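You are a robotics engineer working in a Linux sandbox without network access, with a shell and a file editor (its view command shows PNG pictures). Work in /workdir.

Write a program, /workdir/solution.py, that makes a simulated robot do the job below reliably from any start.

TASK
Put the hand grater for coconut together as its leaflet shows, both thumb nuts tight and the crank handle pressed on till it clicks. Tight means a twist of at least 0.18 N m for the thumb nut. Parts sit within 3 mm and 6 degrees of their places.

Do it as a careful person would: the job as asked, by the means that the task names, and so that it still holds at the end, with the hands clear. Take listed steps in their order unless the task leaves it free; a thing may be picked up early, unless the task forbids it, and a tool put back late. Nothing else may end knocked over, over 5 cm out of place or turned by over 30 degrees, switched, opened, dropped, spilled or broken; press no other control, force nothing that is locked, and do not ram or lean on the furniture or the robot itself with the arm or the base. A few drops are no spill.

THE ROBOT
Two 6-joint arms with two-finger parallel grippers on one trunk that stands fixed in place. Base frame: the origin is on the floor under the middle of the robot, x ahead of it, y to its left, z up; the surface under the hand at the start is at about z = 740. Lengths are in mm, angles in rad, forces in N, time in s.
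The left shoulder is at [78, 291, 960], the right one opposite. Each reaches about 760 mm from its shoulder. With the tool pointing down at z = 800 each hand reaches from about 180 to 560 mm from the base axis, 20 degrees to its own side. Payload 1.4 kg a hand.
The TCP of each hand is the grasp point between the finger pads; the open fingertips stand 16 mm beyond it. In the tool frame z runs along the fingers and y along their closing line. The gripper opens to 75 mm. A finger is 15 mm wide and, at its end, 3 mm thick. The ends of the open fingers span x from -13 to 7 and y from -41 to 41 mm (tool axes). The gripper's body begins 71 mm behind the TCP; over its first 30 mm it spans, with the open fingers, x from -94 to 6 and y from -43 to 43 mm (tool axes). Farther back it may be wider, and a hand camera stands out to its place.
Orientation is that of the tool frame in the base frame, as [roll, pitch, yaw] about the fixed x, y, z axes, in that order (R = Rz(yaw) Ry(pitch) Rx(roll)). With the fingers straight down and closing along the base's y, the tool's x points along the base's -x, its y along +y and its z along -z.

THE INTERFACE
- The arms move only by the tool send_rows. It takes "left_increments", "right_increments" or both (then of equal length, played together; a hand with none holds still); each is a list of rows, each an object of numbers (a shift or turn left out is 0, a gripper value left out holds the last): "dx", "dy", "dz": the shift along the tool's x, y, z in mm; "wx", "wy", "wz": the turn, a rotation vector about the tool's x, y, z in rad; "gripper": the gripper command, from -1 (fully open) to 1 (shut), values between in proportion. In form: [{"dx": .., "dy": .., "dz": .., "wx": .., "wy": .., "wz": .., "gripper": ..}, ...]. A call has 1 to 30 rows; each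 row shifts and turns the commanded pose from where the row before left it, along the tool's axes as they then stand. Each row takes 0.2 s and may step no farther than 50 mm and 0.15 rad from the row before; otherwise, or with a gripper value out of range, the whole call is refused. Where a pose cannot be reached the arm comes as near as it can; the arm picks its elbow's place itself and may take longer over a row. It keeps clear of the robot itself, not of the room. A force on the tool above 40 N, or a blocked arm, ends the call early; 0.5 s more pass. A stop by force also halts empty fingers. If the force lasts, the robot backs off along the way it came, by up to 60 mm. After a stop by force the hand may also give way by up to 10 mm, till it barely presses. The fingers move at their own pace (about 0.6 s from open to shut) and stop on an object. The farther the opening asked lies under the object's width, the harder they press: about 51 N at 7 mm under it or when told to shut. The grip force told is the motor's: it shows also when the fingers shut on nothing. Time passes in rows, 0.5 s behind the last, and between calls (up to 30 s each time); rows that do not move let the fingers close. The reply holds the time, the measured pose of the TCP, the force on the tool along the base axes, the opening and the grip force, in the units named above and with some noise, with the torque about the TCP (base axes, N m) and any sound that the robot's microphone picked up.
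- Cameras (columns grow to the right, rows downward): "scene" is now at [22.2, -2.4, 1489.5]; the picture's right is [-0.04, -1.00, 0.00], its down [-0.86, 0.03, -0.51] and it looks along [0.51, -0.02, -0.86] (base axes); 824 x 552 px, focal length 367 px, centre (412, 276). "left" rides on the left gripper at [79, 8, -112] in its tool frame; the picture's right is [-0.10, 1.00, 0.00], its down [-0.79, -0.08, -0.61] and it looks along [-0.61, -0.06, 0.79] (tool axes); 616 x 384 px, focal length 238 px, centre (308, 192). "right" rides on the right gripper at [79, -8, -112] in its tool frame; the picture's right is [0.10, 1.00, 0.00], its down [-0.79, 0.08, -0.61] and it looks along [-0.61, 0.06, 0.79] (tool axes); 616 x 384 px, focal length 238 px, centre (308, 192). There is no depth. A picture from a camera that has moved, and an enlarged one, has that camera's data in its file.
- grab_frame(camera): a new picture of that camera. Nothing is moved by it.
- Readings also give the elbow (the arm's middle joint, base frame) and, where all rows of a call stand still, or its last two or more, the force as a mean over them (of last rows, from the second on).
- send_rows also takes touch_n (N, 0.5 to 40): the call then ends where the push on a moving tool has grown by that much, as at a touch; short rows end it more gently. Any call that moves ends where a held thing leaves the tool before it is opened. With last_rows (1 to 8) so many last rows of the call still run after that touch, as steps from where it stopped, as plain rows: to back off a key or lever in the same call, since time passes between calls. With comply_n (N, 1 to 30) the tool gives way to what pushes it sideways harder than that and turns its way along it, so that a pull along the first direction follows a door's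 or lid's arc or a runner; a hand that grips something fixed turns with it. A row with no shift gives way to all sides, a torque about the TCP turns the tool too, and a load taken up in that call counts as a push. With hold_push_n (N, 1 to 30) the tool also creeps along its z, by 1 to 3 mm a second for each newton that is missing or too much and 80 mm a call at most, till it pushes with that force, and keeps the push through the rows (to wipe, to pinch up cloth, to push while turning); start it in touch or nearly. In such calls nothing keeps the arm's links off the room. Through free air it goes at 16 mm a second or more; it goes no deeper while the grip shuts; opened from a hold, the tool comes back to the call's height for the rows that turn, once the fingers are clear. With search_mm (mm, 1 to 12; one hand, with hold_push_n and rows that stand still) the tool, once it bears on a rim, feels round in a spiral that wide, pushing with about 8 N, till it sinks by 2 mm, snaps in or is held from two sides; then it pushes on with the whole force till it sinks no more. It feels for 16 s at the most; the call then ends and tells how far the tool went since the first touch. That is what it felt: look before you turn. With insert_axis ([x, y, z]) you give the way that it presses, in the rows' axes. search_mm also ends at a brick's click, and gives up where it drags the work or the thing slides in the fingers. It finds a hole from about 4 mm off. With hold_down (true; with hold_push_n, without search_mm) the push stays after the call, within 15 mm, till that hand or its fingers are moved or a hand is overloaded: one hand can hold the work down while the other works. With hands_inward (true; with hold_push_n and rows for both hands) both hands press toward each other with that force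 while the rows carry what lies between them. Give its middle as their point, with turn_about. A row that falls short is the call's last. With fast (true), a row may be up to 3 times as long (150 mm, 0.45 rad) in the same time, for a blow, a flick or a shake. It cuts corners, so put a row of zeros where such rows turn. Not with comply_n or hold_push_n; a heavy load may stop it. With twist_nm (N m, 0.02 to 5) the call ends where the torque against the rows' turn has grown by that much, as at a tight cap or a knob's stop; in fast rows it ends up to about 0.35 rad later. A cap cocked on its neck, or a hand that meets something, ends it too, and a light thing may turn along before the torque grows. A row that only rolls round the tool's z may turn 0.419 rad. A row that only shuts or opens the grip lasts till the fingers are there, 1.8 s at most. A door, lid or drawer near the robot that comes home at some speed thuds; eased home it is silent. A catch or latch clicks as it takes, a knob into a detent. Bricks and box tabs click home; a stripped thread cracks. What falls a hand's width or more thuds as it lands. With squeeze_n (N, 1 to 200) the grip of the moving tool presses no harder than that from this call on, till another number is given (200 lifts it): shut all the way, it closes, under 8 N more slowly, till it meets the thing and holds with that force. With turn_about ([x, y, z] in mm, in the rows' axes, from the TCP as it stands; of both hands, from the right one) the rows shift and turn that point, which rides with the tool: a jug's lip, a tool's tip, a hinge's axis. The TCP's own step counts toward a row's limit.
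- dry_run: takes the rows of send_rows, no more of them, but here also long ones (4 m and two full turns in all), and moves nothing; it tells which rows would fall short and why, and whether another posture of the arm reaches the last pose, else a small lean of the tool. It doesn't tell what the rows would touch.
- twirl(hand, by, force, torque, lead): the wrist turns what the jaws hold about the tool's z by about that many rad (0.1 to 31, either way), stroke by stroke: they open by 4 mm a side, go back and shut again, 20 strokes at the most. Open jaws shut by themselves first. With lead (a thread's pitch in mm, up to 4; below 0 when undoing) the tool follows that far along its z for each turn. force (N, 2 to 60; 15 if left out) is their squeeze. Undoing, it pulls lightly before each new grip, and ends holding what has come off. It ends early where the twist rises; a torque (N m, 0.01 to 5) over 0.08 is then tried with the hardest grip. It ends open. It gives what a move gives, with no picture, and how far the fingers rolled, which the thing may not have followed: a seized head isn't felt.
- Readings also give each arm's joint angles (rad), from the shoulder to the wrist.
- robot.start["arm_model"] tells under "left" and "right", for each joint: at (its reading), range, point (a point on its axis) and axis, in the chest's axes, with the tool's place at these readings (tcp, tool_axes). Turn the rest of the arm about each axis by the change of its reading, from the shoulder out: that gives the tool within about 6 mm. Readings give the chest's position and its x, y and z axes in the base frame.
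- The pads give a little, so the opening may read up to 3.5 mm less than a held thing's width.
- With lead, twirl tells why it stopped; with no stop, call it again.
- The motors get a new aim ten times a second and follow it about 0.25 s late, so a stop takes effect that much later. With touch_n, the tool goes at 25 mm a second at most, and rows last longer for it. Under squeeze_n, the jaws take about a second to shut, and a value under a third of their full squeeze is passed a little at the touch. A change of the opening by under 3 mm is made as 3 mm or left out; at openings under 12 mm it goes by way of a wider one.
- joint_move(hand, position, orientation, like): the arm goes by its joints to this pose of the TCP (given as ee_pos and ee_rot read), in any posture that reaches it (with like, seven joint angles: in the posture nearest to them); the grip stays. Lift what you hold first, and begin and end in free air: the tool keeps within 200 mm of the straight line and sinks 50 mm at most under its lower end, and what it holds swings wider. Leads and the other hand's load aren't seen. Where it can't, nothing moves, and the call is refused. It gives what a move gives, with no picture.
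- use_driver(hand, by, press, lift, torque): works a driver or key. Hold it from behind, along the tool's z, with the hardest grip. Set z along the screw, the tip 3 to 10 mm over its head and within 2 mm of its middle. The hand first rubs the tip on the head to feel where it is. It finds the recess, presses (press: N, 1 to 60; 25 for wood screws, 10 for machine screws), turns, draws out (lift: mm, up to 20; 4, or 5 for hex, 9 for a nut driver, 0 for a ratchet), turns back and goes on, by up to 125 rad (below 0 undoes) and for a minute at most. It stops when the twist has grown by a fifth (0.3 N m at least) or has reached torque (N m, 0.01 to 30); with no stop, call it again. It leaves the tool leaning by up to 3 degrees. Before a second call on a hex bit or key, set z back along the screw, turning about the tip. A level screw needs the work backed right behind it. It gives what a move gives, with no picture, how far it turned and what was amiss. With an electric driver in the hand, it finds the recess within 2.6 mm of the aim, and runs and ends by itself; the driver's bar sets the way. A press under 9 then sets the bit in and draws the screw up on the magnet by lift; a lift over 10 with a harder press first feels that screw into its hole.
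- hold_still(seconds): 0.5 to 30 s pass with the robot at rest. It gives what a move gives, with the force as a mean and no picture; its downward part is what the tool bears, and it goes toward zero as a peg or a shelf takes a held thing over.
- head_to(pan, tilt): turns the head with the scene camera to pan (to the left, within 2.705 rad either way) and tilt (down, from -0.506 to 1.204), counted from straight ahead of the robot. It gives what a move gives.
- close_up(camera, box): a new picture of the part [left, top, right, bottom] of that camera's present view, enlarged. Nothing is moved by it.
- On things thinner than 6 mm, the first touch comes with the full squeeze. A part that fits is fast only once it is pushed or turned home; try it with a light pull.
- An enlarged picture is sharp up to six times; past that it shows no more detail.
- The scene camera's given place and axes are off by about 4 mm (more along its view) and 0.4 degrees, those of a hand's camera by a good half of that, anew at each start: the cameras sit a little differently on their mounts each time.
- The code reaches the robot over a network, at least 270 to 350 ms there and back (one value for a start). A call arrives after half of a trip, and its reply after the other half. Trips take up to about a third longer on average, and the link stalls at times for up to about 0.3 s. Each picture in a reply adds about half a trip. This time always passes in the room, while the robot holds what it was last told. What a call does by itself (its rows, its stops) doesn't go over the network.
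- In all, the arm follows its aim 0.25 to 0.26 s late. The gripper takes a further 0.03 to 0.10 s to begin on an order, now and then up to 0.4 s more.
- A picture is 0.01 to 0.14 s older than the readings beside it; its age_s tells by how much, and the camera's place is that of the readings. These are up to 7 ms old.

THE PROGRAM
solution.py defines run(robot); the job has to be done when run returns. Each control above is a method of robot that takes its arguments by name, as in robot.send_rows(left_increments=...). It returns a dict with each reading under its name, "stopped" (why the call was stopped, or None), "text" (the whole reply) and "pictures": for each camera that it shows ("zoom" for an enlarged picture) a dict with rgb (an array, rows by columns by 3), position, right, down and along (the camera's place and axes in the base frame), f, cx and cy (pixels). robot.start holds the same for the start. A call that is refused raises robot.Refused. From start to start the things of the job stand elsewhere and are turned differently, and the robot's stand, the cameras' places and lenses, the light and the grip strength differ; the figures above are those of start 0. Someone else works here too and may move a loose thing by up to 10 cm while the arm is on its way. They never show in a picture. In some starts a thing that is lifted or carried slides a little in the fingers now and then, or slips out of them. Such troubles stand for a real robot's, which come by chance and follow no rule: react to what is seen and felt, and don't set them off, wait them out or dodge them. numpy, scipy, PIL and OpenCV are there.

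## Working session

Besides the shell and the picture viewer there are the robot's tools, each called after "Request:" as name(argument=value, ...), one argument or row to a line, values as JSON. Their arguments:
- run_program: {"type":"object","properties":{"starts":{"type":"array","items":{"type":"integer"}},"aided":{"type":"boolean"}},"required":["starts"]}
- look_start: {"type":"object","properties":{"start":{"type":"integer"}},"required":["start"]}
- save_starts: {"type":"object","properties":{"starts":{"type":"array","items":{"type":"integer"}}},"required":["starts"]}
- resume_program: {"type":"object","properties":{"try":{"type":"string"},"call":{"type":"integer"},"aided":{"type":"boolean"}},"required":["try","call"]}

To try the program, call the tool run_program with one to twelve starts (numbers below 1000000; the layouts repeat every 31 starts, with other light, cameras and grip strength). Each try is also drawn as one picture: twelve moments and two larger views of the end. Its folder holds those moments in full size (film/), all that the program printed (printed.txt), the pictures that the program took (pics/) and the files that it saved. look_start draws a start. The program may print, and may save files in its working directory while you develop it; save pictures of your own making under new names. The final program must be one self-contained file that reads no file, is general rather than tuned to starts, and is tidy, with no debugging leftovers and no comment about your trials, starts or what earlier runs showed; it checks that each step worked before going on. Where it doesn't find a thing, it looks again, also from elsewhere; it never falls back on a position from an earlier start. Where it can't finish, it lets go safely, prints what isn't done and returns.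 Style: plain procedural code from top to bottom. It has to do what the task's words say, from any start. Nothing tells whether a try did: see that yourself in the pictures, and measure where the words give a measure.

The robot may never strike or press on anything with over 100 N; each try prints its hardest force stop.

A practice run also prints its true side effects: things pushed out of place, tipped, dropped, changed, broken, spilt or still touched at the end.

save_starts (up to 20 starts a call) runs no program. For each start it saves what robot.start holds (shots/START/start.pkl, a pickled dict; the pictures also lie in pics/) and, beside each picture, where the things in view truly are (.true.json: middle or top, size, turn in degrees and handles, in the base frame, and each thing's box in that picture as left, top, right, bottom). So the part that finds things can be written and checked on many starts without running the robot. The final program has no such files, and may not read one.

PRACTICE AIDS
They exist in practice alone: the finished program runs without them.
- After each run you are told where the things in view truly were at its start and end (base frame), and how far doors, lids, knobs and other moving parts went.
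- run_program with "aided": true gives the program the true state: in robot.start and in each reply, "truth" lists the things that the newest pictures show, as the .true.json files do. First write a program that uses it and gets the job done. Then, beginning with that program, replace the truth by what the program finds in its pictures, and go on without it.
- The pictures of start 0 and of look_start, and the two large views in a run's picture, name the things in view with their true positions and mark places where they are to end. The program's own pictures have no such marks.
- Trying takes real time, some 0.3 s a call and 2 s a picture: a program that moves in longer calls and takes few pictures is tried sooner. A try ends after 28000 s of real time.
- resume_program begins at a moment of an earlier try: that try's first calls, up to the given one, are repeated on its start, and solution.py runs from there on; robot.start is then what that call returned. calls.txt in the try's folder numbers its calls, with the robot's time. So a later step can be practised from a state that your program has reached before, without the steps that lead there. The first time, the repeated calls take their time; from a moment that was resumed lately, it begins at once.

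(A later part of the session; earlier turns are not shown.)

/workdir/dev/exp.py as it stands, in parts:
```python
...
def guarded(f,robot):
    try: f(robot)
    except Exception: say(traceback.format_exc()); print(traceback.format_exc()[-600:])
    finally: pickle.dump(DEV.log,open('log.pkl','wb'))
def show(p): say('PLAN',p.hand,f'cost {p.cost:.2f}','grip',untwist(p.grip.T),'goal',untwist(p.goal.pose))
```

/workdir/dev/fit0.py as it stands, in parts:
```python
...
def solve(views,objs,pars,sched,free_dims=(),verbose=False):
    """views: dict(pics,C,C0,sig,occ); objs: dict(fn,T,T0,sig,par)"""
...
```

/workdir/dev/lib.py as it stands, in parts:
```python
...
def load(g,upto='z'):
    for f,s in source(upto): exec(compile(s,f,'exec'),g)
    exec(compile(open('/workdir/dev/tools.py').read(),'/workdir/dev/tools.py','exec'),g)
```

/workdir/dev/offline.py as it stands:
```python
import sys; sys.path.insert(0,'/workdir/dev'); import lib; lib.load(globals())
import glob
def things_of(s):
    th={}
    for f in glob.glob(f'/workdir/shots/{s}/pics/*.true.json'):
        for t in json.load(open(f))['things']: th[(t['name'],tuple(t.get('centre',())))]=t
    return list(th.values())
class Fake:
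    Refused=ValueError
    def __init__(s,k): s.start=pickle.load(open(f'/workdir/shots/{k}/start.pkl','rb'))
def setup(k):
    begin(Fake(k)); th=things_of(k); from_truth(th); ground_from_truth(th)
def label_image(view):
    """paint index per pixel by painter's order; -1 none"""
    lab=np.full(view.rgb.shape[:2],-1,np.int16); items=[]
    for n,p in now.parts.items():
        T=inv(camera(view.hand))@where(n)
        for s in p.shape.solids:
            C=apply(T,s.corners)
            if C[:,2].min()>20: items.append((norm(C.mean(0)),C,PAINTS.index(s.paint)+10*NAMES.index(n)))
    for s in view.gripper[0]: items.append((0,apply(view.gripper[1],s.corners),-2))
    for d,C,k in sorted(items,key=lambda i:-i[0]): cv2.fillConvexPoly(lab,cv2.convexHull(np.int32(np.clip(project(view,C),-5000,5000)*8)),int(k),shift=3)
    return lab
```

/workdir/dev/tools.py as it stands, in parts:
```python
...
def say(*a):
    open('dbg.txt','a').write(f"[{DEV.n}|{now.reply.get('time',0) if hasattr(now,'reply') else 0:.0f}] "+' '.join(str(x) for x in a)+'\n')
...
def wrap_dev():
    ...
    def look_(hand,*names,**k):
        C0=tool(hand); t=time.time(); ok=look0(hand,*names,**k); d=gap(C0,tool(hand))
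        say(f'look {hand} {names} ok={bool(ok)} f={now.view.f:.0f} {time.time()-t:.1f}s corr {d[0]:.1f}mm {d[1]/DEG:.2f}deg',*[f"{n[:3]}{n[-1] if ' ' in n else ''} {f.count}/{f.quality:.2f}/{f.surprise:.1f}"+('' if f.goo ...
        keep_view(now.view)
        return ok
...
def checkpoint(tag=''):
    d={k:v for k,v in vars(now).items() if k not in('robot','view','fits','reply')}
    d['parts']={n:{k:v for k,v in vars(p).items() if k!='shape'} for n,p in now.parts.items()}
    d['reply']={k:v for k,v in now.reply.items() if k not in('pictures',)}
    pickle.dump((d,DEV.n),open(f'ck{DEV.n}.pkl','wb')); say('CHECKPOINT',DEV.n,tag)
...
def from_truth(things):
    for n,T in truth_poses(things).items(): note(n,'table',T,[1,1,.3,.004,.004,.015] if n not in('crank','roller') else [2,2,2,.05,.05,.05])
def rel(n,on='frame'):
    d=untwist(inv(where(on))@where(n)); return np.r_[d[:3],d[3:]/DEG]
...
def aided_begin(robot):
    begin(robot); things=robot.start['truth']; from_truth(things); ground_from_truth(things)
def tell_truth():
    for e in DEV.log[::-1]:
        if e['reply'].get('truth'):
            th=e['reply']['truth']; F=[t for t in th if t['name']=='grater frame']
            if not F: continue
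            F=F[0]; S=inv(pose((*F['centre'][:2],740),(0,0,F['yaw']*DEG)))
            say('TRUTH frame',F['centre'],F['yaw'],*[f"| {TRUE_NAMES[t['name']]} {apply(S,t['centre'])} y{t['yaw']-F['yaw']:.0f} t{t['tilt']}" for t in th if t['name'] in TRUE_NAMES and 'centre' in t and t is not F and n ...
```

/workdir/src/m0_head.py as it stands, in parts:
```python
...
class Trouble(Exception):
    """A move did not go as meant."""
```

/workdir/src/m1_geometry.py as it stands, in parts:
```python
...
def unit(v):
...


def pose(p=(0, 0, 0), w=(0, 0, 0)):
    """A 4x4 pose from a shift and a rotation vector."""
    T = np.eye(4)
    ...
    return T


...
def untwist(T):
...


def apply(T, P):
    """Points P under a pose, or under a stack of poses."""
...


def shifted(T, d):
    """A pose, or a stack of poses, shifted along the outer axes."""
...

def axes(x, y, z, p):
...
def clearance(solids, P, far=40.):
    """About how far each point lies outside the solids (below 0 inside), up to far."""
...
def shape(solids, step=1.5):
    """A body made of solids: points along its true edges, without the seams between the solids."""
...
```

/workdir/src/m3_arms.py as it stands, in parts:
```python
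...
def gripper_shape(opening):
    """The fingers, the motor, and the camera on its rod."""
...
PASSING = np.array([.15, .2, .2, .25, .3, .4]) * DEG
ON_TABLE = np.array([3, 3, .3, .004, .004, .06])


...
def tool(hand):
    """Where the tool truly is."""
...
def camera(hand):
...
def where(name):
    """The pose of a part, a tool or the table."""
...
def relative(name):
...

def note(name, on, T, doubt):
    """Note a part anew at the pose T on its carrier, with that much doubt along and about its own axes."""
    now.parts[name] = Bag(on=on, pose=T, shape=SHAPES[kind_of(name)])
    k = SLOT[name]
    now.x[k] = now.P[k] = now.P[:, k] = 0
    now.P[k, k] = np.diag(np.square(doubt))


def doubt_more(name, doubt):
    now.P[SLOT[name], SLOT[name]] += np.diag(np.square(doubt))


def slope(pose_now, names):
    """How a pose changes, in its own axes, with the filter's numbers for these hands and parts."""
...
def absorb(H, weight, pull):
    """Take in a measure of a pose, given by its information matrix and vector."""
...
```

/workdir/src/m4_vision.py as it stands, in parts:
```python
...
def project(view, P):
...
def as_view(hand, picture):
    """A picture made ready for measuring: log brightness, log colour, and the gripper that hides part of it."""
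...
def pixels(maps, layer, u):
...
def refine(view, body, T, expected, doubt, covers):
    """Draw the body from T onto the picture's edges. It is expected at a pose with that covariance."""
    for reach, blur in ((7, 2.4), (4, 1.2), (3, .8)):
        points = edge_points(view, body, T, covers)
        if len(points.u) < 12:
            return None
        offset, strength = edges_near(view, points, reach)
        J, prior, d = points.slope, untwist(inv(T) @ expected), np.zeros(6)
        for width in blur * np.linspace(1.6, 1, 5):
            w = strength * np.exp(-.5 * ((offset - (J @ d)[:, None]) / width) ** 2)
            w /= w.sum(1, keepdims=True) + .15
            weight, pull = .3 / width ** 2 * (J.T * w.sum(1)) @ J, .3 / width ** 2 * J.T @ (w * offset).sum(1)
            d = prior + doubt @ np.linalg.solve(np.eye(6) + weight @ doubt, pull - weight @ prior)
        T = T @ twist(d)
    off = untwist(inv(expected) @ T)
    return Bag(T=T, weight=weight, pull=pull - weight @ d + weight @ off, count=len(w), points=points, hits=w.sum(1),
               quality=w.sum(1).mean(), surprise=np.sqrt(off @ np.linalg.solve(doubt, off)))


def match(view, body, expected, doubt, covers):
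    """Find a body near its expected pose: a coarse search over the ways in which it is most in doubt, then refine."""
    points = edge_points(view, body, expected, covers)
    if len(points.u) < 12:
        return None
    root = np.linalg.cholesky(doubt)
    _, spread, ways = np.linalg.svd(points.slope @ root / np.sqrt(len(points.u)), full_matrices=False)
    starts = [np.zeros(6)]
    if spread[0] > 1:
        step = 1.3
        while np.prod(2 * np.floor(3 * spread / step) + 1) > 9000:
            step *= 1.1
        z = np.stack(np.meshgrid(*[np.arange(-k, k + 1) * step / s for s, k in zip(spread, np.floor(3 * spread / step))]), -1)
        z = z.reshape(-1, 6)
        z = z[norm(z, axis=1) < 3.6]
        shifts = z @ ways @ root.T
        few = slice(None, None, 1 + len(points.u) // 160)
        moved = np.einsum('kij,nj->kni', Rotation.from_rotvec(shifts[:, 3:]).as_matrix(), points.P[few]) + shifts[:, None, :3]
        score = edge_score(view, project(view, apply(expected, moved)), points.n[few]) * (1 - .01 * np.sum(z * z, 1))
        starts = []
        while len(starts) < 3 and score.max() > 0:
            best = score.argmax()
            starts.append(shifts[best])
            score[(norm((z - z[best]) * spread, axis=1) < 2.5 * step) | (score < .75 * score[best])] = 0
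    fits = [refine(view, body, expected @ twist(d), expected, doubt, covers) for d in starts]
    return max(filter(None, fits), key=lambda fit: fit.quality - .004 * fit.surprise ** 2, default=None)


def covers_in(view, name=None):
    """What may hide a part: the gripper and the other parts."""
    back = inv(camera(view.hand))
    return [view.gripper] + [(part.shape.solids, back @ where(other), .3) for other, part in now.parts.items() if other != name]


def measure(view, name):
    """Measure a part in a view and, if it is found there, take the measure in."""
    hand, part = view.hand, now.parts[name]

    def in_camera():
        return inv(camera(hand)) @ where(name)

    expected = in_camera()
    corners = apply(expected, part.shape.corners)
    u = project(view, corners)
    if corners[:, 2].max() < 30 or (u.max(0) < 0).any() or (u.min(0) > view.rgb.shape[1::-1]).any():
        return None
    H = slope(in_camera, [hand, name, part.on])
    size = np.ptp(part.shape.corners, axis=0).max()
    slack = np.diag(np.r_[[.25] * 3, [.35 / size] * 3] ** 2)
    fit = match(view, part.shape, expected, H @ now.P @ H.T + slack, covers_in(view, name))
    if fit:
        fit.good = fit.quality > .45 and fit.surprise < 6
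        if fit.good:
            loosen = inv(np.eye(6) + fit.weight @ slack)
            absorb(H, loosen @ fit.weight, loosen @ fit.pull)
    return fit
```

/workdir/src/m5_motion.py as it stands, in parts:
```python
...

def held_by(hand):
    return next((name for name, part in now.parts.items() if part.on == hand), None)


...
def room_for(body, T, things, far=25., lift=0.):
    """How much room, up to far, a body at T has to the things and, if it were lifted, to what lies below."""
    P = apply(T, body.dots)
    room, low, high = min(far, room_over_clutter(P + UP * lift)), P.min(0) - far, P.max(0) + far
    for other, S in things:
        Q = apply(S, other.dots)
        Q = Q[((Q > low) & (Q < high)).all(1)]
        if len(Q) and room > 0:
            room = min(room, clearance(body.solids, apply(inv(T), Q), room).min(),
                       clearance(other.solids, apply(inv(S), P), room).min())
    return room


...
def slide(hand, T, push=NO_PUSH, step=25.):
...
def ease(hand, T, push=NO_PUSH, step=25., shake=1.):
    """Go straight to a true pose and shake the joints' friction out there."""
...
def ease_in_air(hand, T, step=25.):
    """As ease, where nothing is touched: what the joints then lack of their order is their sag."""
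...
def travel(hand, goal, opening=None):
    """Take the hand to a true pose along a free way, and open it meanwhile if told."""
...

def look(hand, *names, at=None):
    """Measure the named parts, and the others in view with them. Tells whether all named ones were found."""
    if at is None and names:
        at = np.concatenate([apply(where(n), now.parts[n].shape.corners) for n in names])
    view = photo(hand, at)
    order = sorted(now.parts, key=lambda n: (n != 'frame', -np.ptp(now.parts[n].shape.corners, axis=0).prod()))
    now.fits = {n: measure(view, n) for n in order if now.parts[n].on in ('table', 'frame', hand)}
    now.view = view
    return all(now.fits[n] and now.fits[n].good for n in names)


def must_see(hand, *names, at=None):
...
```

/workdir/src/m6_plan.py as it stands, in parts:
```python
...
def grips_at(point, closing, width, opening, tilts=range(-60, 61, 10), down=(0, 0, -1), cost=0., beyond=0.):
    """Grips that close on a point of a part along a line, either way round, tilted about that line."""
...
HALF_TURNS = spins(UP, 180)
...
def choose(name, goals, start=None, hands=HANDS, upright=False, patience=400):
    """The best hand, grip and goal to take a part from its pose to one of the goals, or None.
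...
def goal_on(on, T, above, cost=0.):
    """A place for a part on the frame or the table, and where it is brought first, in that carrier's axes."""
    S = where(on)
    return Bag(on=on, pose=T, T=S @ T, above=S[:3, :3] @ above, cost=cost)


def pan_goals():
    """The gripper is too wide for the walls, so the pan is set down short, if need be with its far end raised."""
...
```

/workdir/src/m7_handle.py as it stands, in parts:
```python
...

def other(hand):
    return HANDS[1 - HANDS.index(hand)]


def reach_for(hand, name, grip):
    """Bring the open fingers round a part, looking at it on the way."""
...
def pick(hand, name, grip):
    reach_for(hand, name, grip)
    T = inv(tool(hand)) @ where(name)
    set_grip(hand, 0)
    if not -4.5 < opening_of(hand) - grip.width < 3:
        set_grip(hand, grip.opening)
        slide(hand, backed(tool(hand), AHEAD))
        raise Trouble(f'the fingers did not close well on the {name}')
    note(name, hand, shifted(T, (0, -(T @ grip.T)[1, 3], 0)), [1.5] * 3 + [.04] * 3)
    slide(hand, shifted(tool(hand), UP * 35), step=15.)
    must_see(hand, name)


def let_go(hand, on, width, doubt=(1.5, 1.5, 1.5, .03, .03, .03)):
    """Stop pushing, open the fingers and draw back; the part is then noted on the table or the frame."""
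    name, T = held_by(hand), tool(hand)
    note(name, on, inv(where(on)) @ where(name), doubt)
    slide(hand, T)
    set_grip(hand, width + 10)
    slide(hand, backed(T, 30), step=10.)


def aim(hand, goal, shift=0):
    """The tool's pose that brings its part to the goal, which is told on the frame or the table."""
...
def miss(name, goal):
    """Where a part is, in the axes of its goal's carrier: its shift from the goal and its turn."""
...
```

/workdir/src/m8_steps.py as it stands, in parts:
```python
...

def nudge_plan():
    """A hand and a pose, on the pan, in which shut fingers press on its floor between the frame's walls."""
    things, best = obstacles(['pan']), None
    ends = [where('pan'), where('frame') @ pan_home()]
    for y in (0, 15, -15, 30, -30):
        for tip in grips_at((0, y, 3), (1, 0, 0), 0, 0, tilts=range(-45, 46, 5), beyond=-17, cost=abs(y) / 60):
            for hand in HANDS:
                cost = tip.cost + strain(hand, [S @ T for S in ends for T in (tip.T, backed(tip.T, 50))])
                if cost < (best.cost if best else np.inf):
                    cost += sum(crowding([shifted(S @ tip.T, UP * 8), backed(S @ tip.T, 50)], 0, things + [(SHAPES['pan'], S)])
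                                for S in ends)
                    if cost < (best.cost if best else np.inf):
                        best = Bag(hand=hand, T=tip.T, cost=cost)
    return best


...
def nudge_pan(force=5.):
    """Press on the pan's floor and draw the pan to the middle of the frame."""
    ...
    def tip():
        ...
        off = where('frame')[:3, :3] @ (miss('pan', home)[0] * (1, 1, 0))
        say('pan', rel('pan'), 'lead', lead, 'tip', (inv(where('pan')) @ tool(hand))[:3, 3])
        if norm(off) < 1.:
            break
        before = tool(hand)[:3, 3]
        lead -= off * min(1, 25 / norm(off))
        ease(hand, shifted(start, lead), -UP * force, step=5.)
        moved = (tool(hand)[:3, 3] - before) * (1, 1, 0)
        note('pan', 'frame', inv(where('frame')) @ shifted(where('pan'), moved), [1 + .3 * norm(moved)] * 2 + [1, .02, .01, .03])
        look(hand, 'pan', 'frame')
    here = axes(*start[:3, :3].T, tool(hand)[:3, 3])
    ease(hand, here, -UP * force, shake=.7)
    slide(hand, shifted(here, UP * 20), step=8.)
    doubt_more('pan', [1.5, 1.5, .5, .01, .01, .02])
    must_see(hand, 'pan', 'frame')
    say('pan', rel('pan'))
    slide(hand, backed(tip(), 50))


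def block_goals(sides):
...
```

```bash
cd /workdir; python - <<'E'
import re
p='src/m4_vision.py'; s=open(p).read()
i=s.index('def measure(view, name):')
s=s[:i]+'''def measure(view, name, leeway=()):
    """Measure a part in a view and, if it is found there, take the measure in.

    Where it does not fit well, it may have shifted: each of the doubts in leeway is then tried in turn.
    """
    hand, part = view.hand, now.parts[name]

    def in_camera():
        return inv(camera(hand)) @ where(name)

    expected = in_camera()
    corners = apply(expected, part.shape.corners)
    u = project(view, corners)
    if corners[:, 2].max() < 30 or (u.max(0) < 0).any() or (u.min(0) > view.rgb.shape[1::-1]).any():
        return None
    H, covers = slope(in_camera, [hand, name, part.on]), covers_in(view, name)
    slack = spread(.25, .35 / np.ptp(part.shape.corners, axis=0).max())
    fit, added = None, 0
    for more in (0, *leeway):
        if fit and fit.good and fit.quality > .68:
            break
        new = match(view, part.shape, expected, H @ now.P @ H.T + slack + more, covers)
        if new and (not fit or (new.good, new.quality) > (fit.good, fit.quality + .04)):
            fit, added = new, more
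    if fit and fit.good:
        doubt_more(name, added)
        loosen = inv(np.eye(6) + fit.weight @ slack)
        absorb(H, loosen @ fit.weight, loosen @ fit.pull)
    return fit
'''
s=s.replace('''    return Bag(T=T, weight=weight, pull=pull - weight @ d + weight @ off, count=len(w), points=points, hits=w.sum(1),
               quality=w.sum(1).mean(), surprise=np.sqrt(off @ np.linalg.solve(doubt, off)))''',
'''    quality, surprise = w.sum(1).mean(), np.sqrt(off @ np.linalg.solve(doubt, off))
    painted = pixels(view.paints, points.paint, points.u - (2 + view.f / 250) * points.n).mean()
    return Bag(T=T, weight=weight, pull=pull - weight @ d + weight @ off, count=len(w), quality=quality, surprise=surprise,
               painted=painted, good=quality > .58 and painted > .25 and surprise < 5.5)''')
s=s.replace("_, spread, ways = np.linalg.svd","_, pace, ways = np.linalg.svd").replace("if spread[0] > 1:","if pace[0] > 1:").replace("3 * spread / step","3 * pace / step").replace("zip(spread,","zip(pace,").replace("z[best]) * spread","z[best]) * pace")
open(p,'w').write(s)
p='src/m3_arms.py'; s=open(p).read()
s=s.replace("ON_TABLE = np.array([3, 3, .3, .004, .004, .06])\n","")
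s=s.replace('''def note(name, on, T, doubt):
    """Note a part anew at the pose T on its carrier, with that much doubt along and about its own axes."""''','''def spread(mm, rad):
    """The doubt in a pose, as a covariance, from its spread along and about the axes."""
    return np.diag(np.r_[np.broadcast_to(mm, 3), np.broadcast_to(rad, 3)] ** 2)


def flat_spread(T, mm, rad):
    """The doubt in the pose T of a thing that may have slid and turned on a level face."""
    turn = np.kron(np.eye(2), T[:3, :3])
    return turn.T @ spread((mm, mm, .3), (.004, .004, rad)) @ turn


def note(name, on, T, doubt):
    """Note a part anew at the pose T on its carrier, with that much doubt in its own axes."""''')
s=s.replace("now.P[k, k] = np.diag(np.square(doubt))","now.P[k, k] = doubt").replace("+= np.diag(np.square(doubt))","+= doubt")
open(p,'w').write(s)
p='src/m5_motion.py'; s=open(p).read()
s=s.replace('''def look(hand, *names, at=None):''','''def leeway(name):
    """How a part may have shifted unnoticed."""
    on = now.parts[name].on
    if on == 'table':
        return [flat_spread(where(name), 4, .06)]
    return [spread(1.5, .03), spread(5, .12)] if on in HANDS else [spread(2.5, .03)]


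def look(hand, *names, at=None):''')
s=s.replace('''    now.fits = {n: measure(view, n) for n in order if now.parts[n].on in ('table', 'frame', hand)}''',
'''    if held_by(hand):
        doubt_more(held_by(hand), spread(.15, .003))
    now.fits = {n: measure(view, n, leeway(n) if n in names else ()) for n in order if now.parts[n].on != other(hand)}''')
s=s.replace('''def held_by(hand):''','''def other(hand):
    return HANDS[1 - HANDS.index(hand)]


def held_by(hand):''')
s=s.replace('''        for other, S in things''','XX').replace('''    for other, S in things:
        Q = apply(S, other.dots)''','''    for thing, S in things:
        Q = apply(S, thing.dots)''').replace("clearance(other.solids","clearance(thing.solids")
open(p,'w').write(s)
p='src/m4_vision.py'; s=open(p).read()
s=s.replace("back @ where(other), .3) for other, part in now.parts.items() if other != name]","back @ where(n), .3) for n, part in now.parts.items() if n != name]")
open(p,'w').write(s)
p='src/m7_handle.py'; s=open(p).read()
s=s.replace('''def other(hand):
    return HANDS[1 - HANDS.index(hand)]


''','').replace("[1.5] * 3 + [.04] * 3)","spread(1.5, .04))").replace("doubt=(1.5, 1.5, 1.5, .03, .03, .03)","doubt=spread(1.5, .03)")
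open(p,'w').write(s)
p='src/m6_plan.py'; s=open(p).read()
s=s.replace("above=S[:3, :3] @ above, cost=cost)","above=S[:3, :3] @ above, way=-unit(np.array(above, float)), far=norm(above), cost=cost)")
open(p,'w').write(s)
p='src/m8_steps.py'; s=open(p).read()
i=s.index('def nudge_plan')
s='''# ---------------------------------------------------------------- putting a part into a fit

def toward(goal):
    return where(goal.on)[:3, :3] @ goal.way


def left_to_go(name, goal):
    return -miss(name, goal)[0] @ goal.way


def mouth_of(name, goal):
    """How far before its goal a part begins to come near what is there."""
    things = [(now.parts[n].shape, where(n)) for n in now.parts if n == 'frame' or now.parts[n].on == 'frame']
    T = where(goal.on) @ goal.pose
    return next((back for back in np.arange(goal.far, 0, -1.)
                 if room_for(now.parts[name].shape, shifted(T, -toward(goal) * back), things, 6.) < 4.5), 0)


def line_up(hand, goal, back, mm, deg):
    """Hold the part that far before its goal, and look and correct till it is in line."""
    name = held_by(hand)
    for tries in range(7):
        ease_in_air(hand, aim(hand, goal, -toward(goal) * back), step=15.)
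        must_see(hand, name, 'frame')
        off, turned = miss(name, goal)
        say('line up', off, turned / DEG)
        if max(norm(np.cross(off, goal.way)) / mm, norm(turned) / (deg * DEG)) < 1 + .15 * tries:
            break


def advance(hand, goal, back, push):
    """Ease the part on till it is that far before its goal, pushing so hard. Tells by how much it fell short."""
    name = held_by(hand)
    ease(hand, aim(hand, goal, -toward(goal) * back), toward(goal) * push, step=8.)
    doubt_more(name, spread(.4, .01))
    must_see(hand, name, 'frame')
    say('advance', back, push, miss(name, goal)[0], miss(name, goal)[1] / DEG)
    return left_to_go(name, goal) - back


def put_in(hand, goal, mm, deg, pushes=(1.5, 3, 5, 8), near=1.2):
    """Carry the held part to a fit and put it in; where it catches, draw it back and line it up anew."""
    name = held_by(hand)
    travel(hand, aim(hand, goal, goal.above))
    must_see(hand, name, 'frame')
    mouth = mouth_of(name, goal)
    say('mouth', mouth)
    for _ in range(8):
        line_up(hand, goal, mouth, mm, deg)
        stops = np.arange(mouth - 10, 4, -25)
        if all(any(advance(hand, goal, back, push) < 3 for push in (0, 2.5)) for back in stops):
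            if any(advance(hand, goal, 0, push) < near for push in pushes):
                return
        slide(hand, shifted(tool(hand), toward(goal) * (left_to_go(name, goal) - mouth - 2)), step=10.)
    raise Trouble(f'the {name} does not go in')


# ---------------------------------------------------------------- the leaflet's steps

'''+s[i:]
s=s.replace("[1 + .3 * norm(moved)] * 2 + [1, .02, .01, .03])","spread([1 + .3 * norm(moved)] * 2 + [1], (.02, .01, .03)))").replace("[1.5, 1.5, .5, .01, .01, .02]","spread((1.5, 1.5, .5), (.01, .01, .02))")
open(p,'w').write(s)
p='dev/tools.py'; s=open(p).read()
s=s.replace("[1,1,.3,.004,.004,.015] if n not in('crank','roller') else [2,2,2,.05,.05,.05]","flat_spread(T,1,.015) if n not in('crank','roller') else spread(2,.05)")
s=s.replace("{f.quality:.2f}/{f.surprise:.1f}","{f.quality*100:.0f}/{f.painted*100:.0f}/{f.surprise:.1f}")
open(p,'w').write(s)
E
cat > solution.py <<'E'
exec(open('/workdir/dev/exp.py').read())
def main(robot):
    aided_begin(robot)
    for h in HANDS: look(h)
    p=choose('pan',pan_goals()); show(p); h=p.hand
    pick(h,'pan',p.grip); say('in hand',untwist(relative('pan')@p.grip.T)); checkpoint('pan held')
    put_in(h,p.goal,1.5,1.,(1.5,),3.)
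    T=p.goal.pose; let_go(h,'frame',6); note('pan','frame',pose((0,T[1,3]*1.1,18.5))@HALF_TURNS[int(T[0,0]<0)],spread((2,8,1),(.03,.01,.03))); look(h,'pan','frame'); say('pan',rel('pan')); tell_truth(); checkpoint('pan set')
    nudge_pan(); tell_truth(); checkpoint('pan in')
    sides=[0,1]
    for n in ('block 1','block 2'):
        p=choose(n,block_goals(sides)); show(p); h=p.hand; sides.remove(int(p.goal.pose[0,3]<0))
        pick(h,n,p.grip); say('in hand',untwist(relative(n)@p.grip.T))
        put_in(h,p.goal,.8,1.)
        let_go(h,'frame',23); look(h,n,'frame'); say(n,rel(n)); tell_truth(); checkpoint(n+' in')
def run(robot): guarded(main,robot)
E
cat > tmp/t1.py <<'E'
exec(open('/workdir/dev/offline.py').read())
setup(0)
g=pan_goals(); p=choose('pan',g); note('pan',p.hand,inv(p.grip.T),spread(1,.01)); print(mouth_of('pan',p.goal),p.goal.far)
note('pan','frame',pose((0,40,18)),spread(1,.01)); t=time.time(); n=nudge_plan(); print(n and (n.hand,n.cost,untwist(n.T)),time.time()-t)
print(mouth_of('block 1',block_goals([0])[0]))
v=as_view('left',now.robot.start['pictures']['left']); print(measure(v,'frame',leeway('frame')).good, measure(v,'pan',leeway('pan')).good)
E
python tmp/t1.py
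```

```text
110.16005617976296 128.16005617976296
None 0.19355559349060059
50.0
True False
```

```bash
cd /workdir; python - <<'E'
p='src/m8_steps.py'; s=open(p).read()
s=s.replace('''        for tip in grips_at((0, y, 3), (1, 0, 0), 0, 0, tilts=range(-45, 46, 5), beyond=-17, cost=abs(y) / 60):
''','''        for tip in grips_at((0, y, 0), (1, 0, 0), 0, 0, tilts=range(-45, 46, 5), beyond=16, cost=abs(y) / 60):
            tip.T = shifted(tip.T, UP * (3 - apply(tip.T, gripper_shape(0).corners)[:, 2].min()))
''')
open(p,'w').write(s)
E
python tmp/t1.py
```

```text
110.16005617976296 128.16005617976296
('right', np.float64(0.6698733354645376), array([ 0.  ,  8.57, 20.04,  1.98,  1.98, -0.44])) 0.29943418502807617
50.0
True False
```

Request:
run_program(
  starts=[0],
  aided=true,
)

```text
start 0: the program ran to its end; ended at 215 s after 125 calls; force stops 0; side effects: grater pan is still touched; picture: runs/011_start0/film.png
truly, at the start (base frame, mm): grater frame middle [530.0, -22.0, 812.0], turned 92.0 degrees; catch pan middle [368.0, 225.0, 758.0], turned -90.0 degrees; bearing block middle [275.0, 215.0, 762.0], turned -5.0 degrees; bearing block middle [325.0, 140.0, 762.0], turned 84.0 degrees; pinned roller middle [394.0, 20.0, 763.0], turned -180.0 degrees; feed hopper middle [523.0, 172.0, 765.0], turned -88.0 degrees; wooden pusher middle [318.0, -29.0, 781.0], turned 83.0 degrees; crank handle middle [378.0, -194.0, 753.0], turned 6.0 degrees; thumb nut middle [497.0, -184.0, 754.0], turned -178.0 degrees; thumb nut middle [604.0, -231.0, 754.0], turned -161.0 degrees; flour box middle [363.0, -460.0, 760.0], turned 0.0 degrees; coconut milk brick middle [343.0, -370.0, 758.0], turned 2.0 degrees; brown carton left bottom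 flap middle [343.0, -615.0, 749.0], turned to 0.0 degrees (shut 90.0, open 0.0); pandan paste box middle [438.0, -365.0, 757.0], turned -87.0 degrees; brown carton front bottom flap middle [339.0, -650.0, 742.0], turned to 0.0 degrees (shut 90.0, open 0.0); brown carton left wall middle [433.0, -615.0, 749.0], turned to 2.0 degrees (shut 90.0, open 0.0)
truly, at the end (base frame, mm): grater frame middle [530.0, -22.0, 812.0], turned 92.0 degrees; catch pan middle [449.0, -26.0, 885.0], turned 94.0 degrees; bearing block middle [275.0, 215.0, 762.0], turned -5.0 degrees; bearing block middle [325.0, 140.0, 762.0], turned 84.0 degrees; pinned roller middle [394.0, 20.0, 763.0], turned -180.0 degrees; feed hopper middle [523.0, 172.0, 765.0], turned -88.0 degrees; wooden pusher middle [318.0, -29.0, 781.0], turned 83.0 degrees; crank handle middle [378.0, -194.0, 753.0], turned 6.0 degrees; thumb nut middle [497.0, -184.0, 754.0], turned -178.0 degrees; thumb nut middle [604.0, -231.0, 754.0], turned -161.0 degrees; flour box middle [363.0, -460.0, 760.0], turned 0.0 degrees; coconut milk brick middle [343.0, -370.0, 758.0], turned 2.0 degrees; brown carton left bottom flap middle [343.0, -615.0, 749.0], turned to 0.0 degrees (shut 90.0, open 0.0); brown carton front bottom flap middle [339.0, -650.0, 742.0], turned to 0.0 degrees (shut 90.0, open 0.0); pandan paste box middle [438.0, -365.0, 757.0], turned -87.0 degrees; grater leaflet middle [755.0, -37.0, 873.0], turned -87.0 degrees
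truly, parts that move: brown carton left bottom flap turns from 90 (shut) to 0 (open) degrees: 0 at the start, 0 to 0 on the way, 0 at the end; brown carton front bottom flap turns from 90 (shut) to 0 (open) degrees: 0 at the start, 0 to 0 on the way, 0 at the end; brown carton left wall turns from 90 (shut) to 0 (open) degrees: 2 at the start, 2 to 2 on the way, 2 at the end
Traceback (most recent call last):
  File "<string>", line 4, in guarded
  File "solution.py", line 7, in main
    put_in(h,p.goal,1.5,1.,(1.5,),3.)
    ~~~~~~^^^^^^^^^^^^^^^^^^^^^^^^^^^
  File "/workdir/src/m8_steps.py", line 55, in put_in
    raise Trouble(f'the {name} does not go in')
<run_path>.Trouble: the pan does not go in
```

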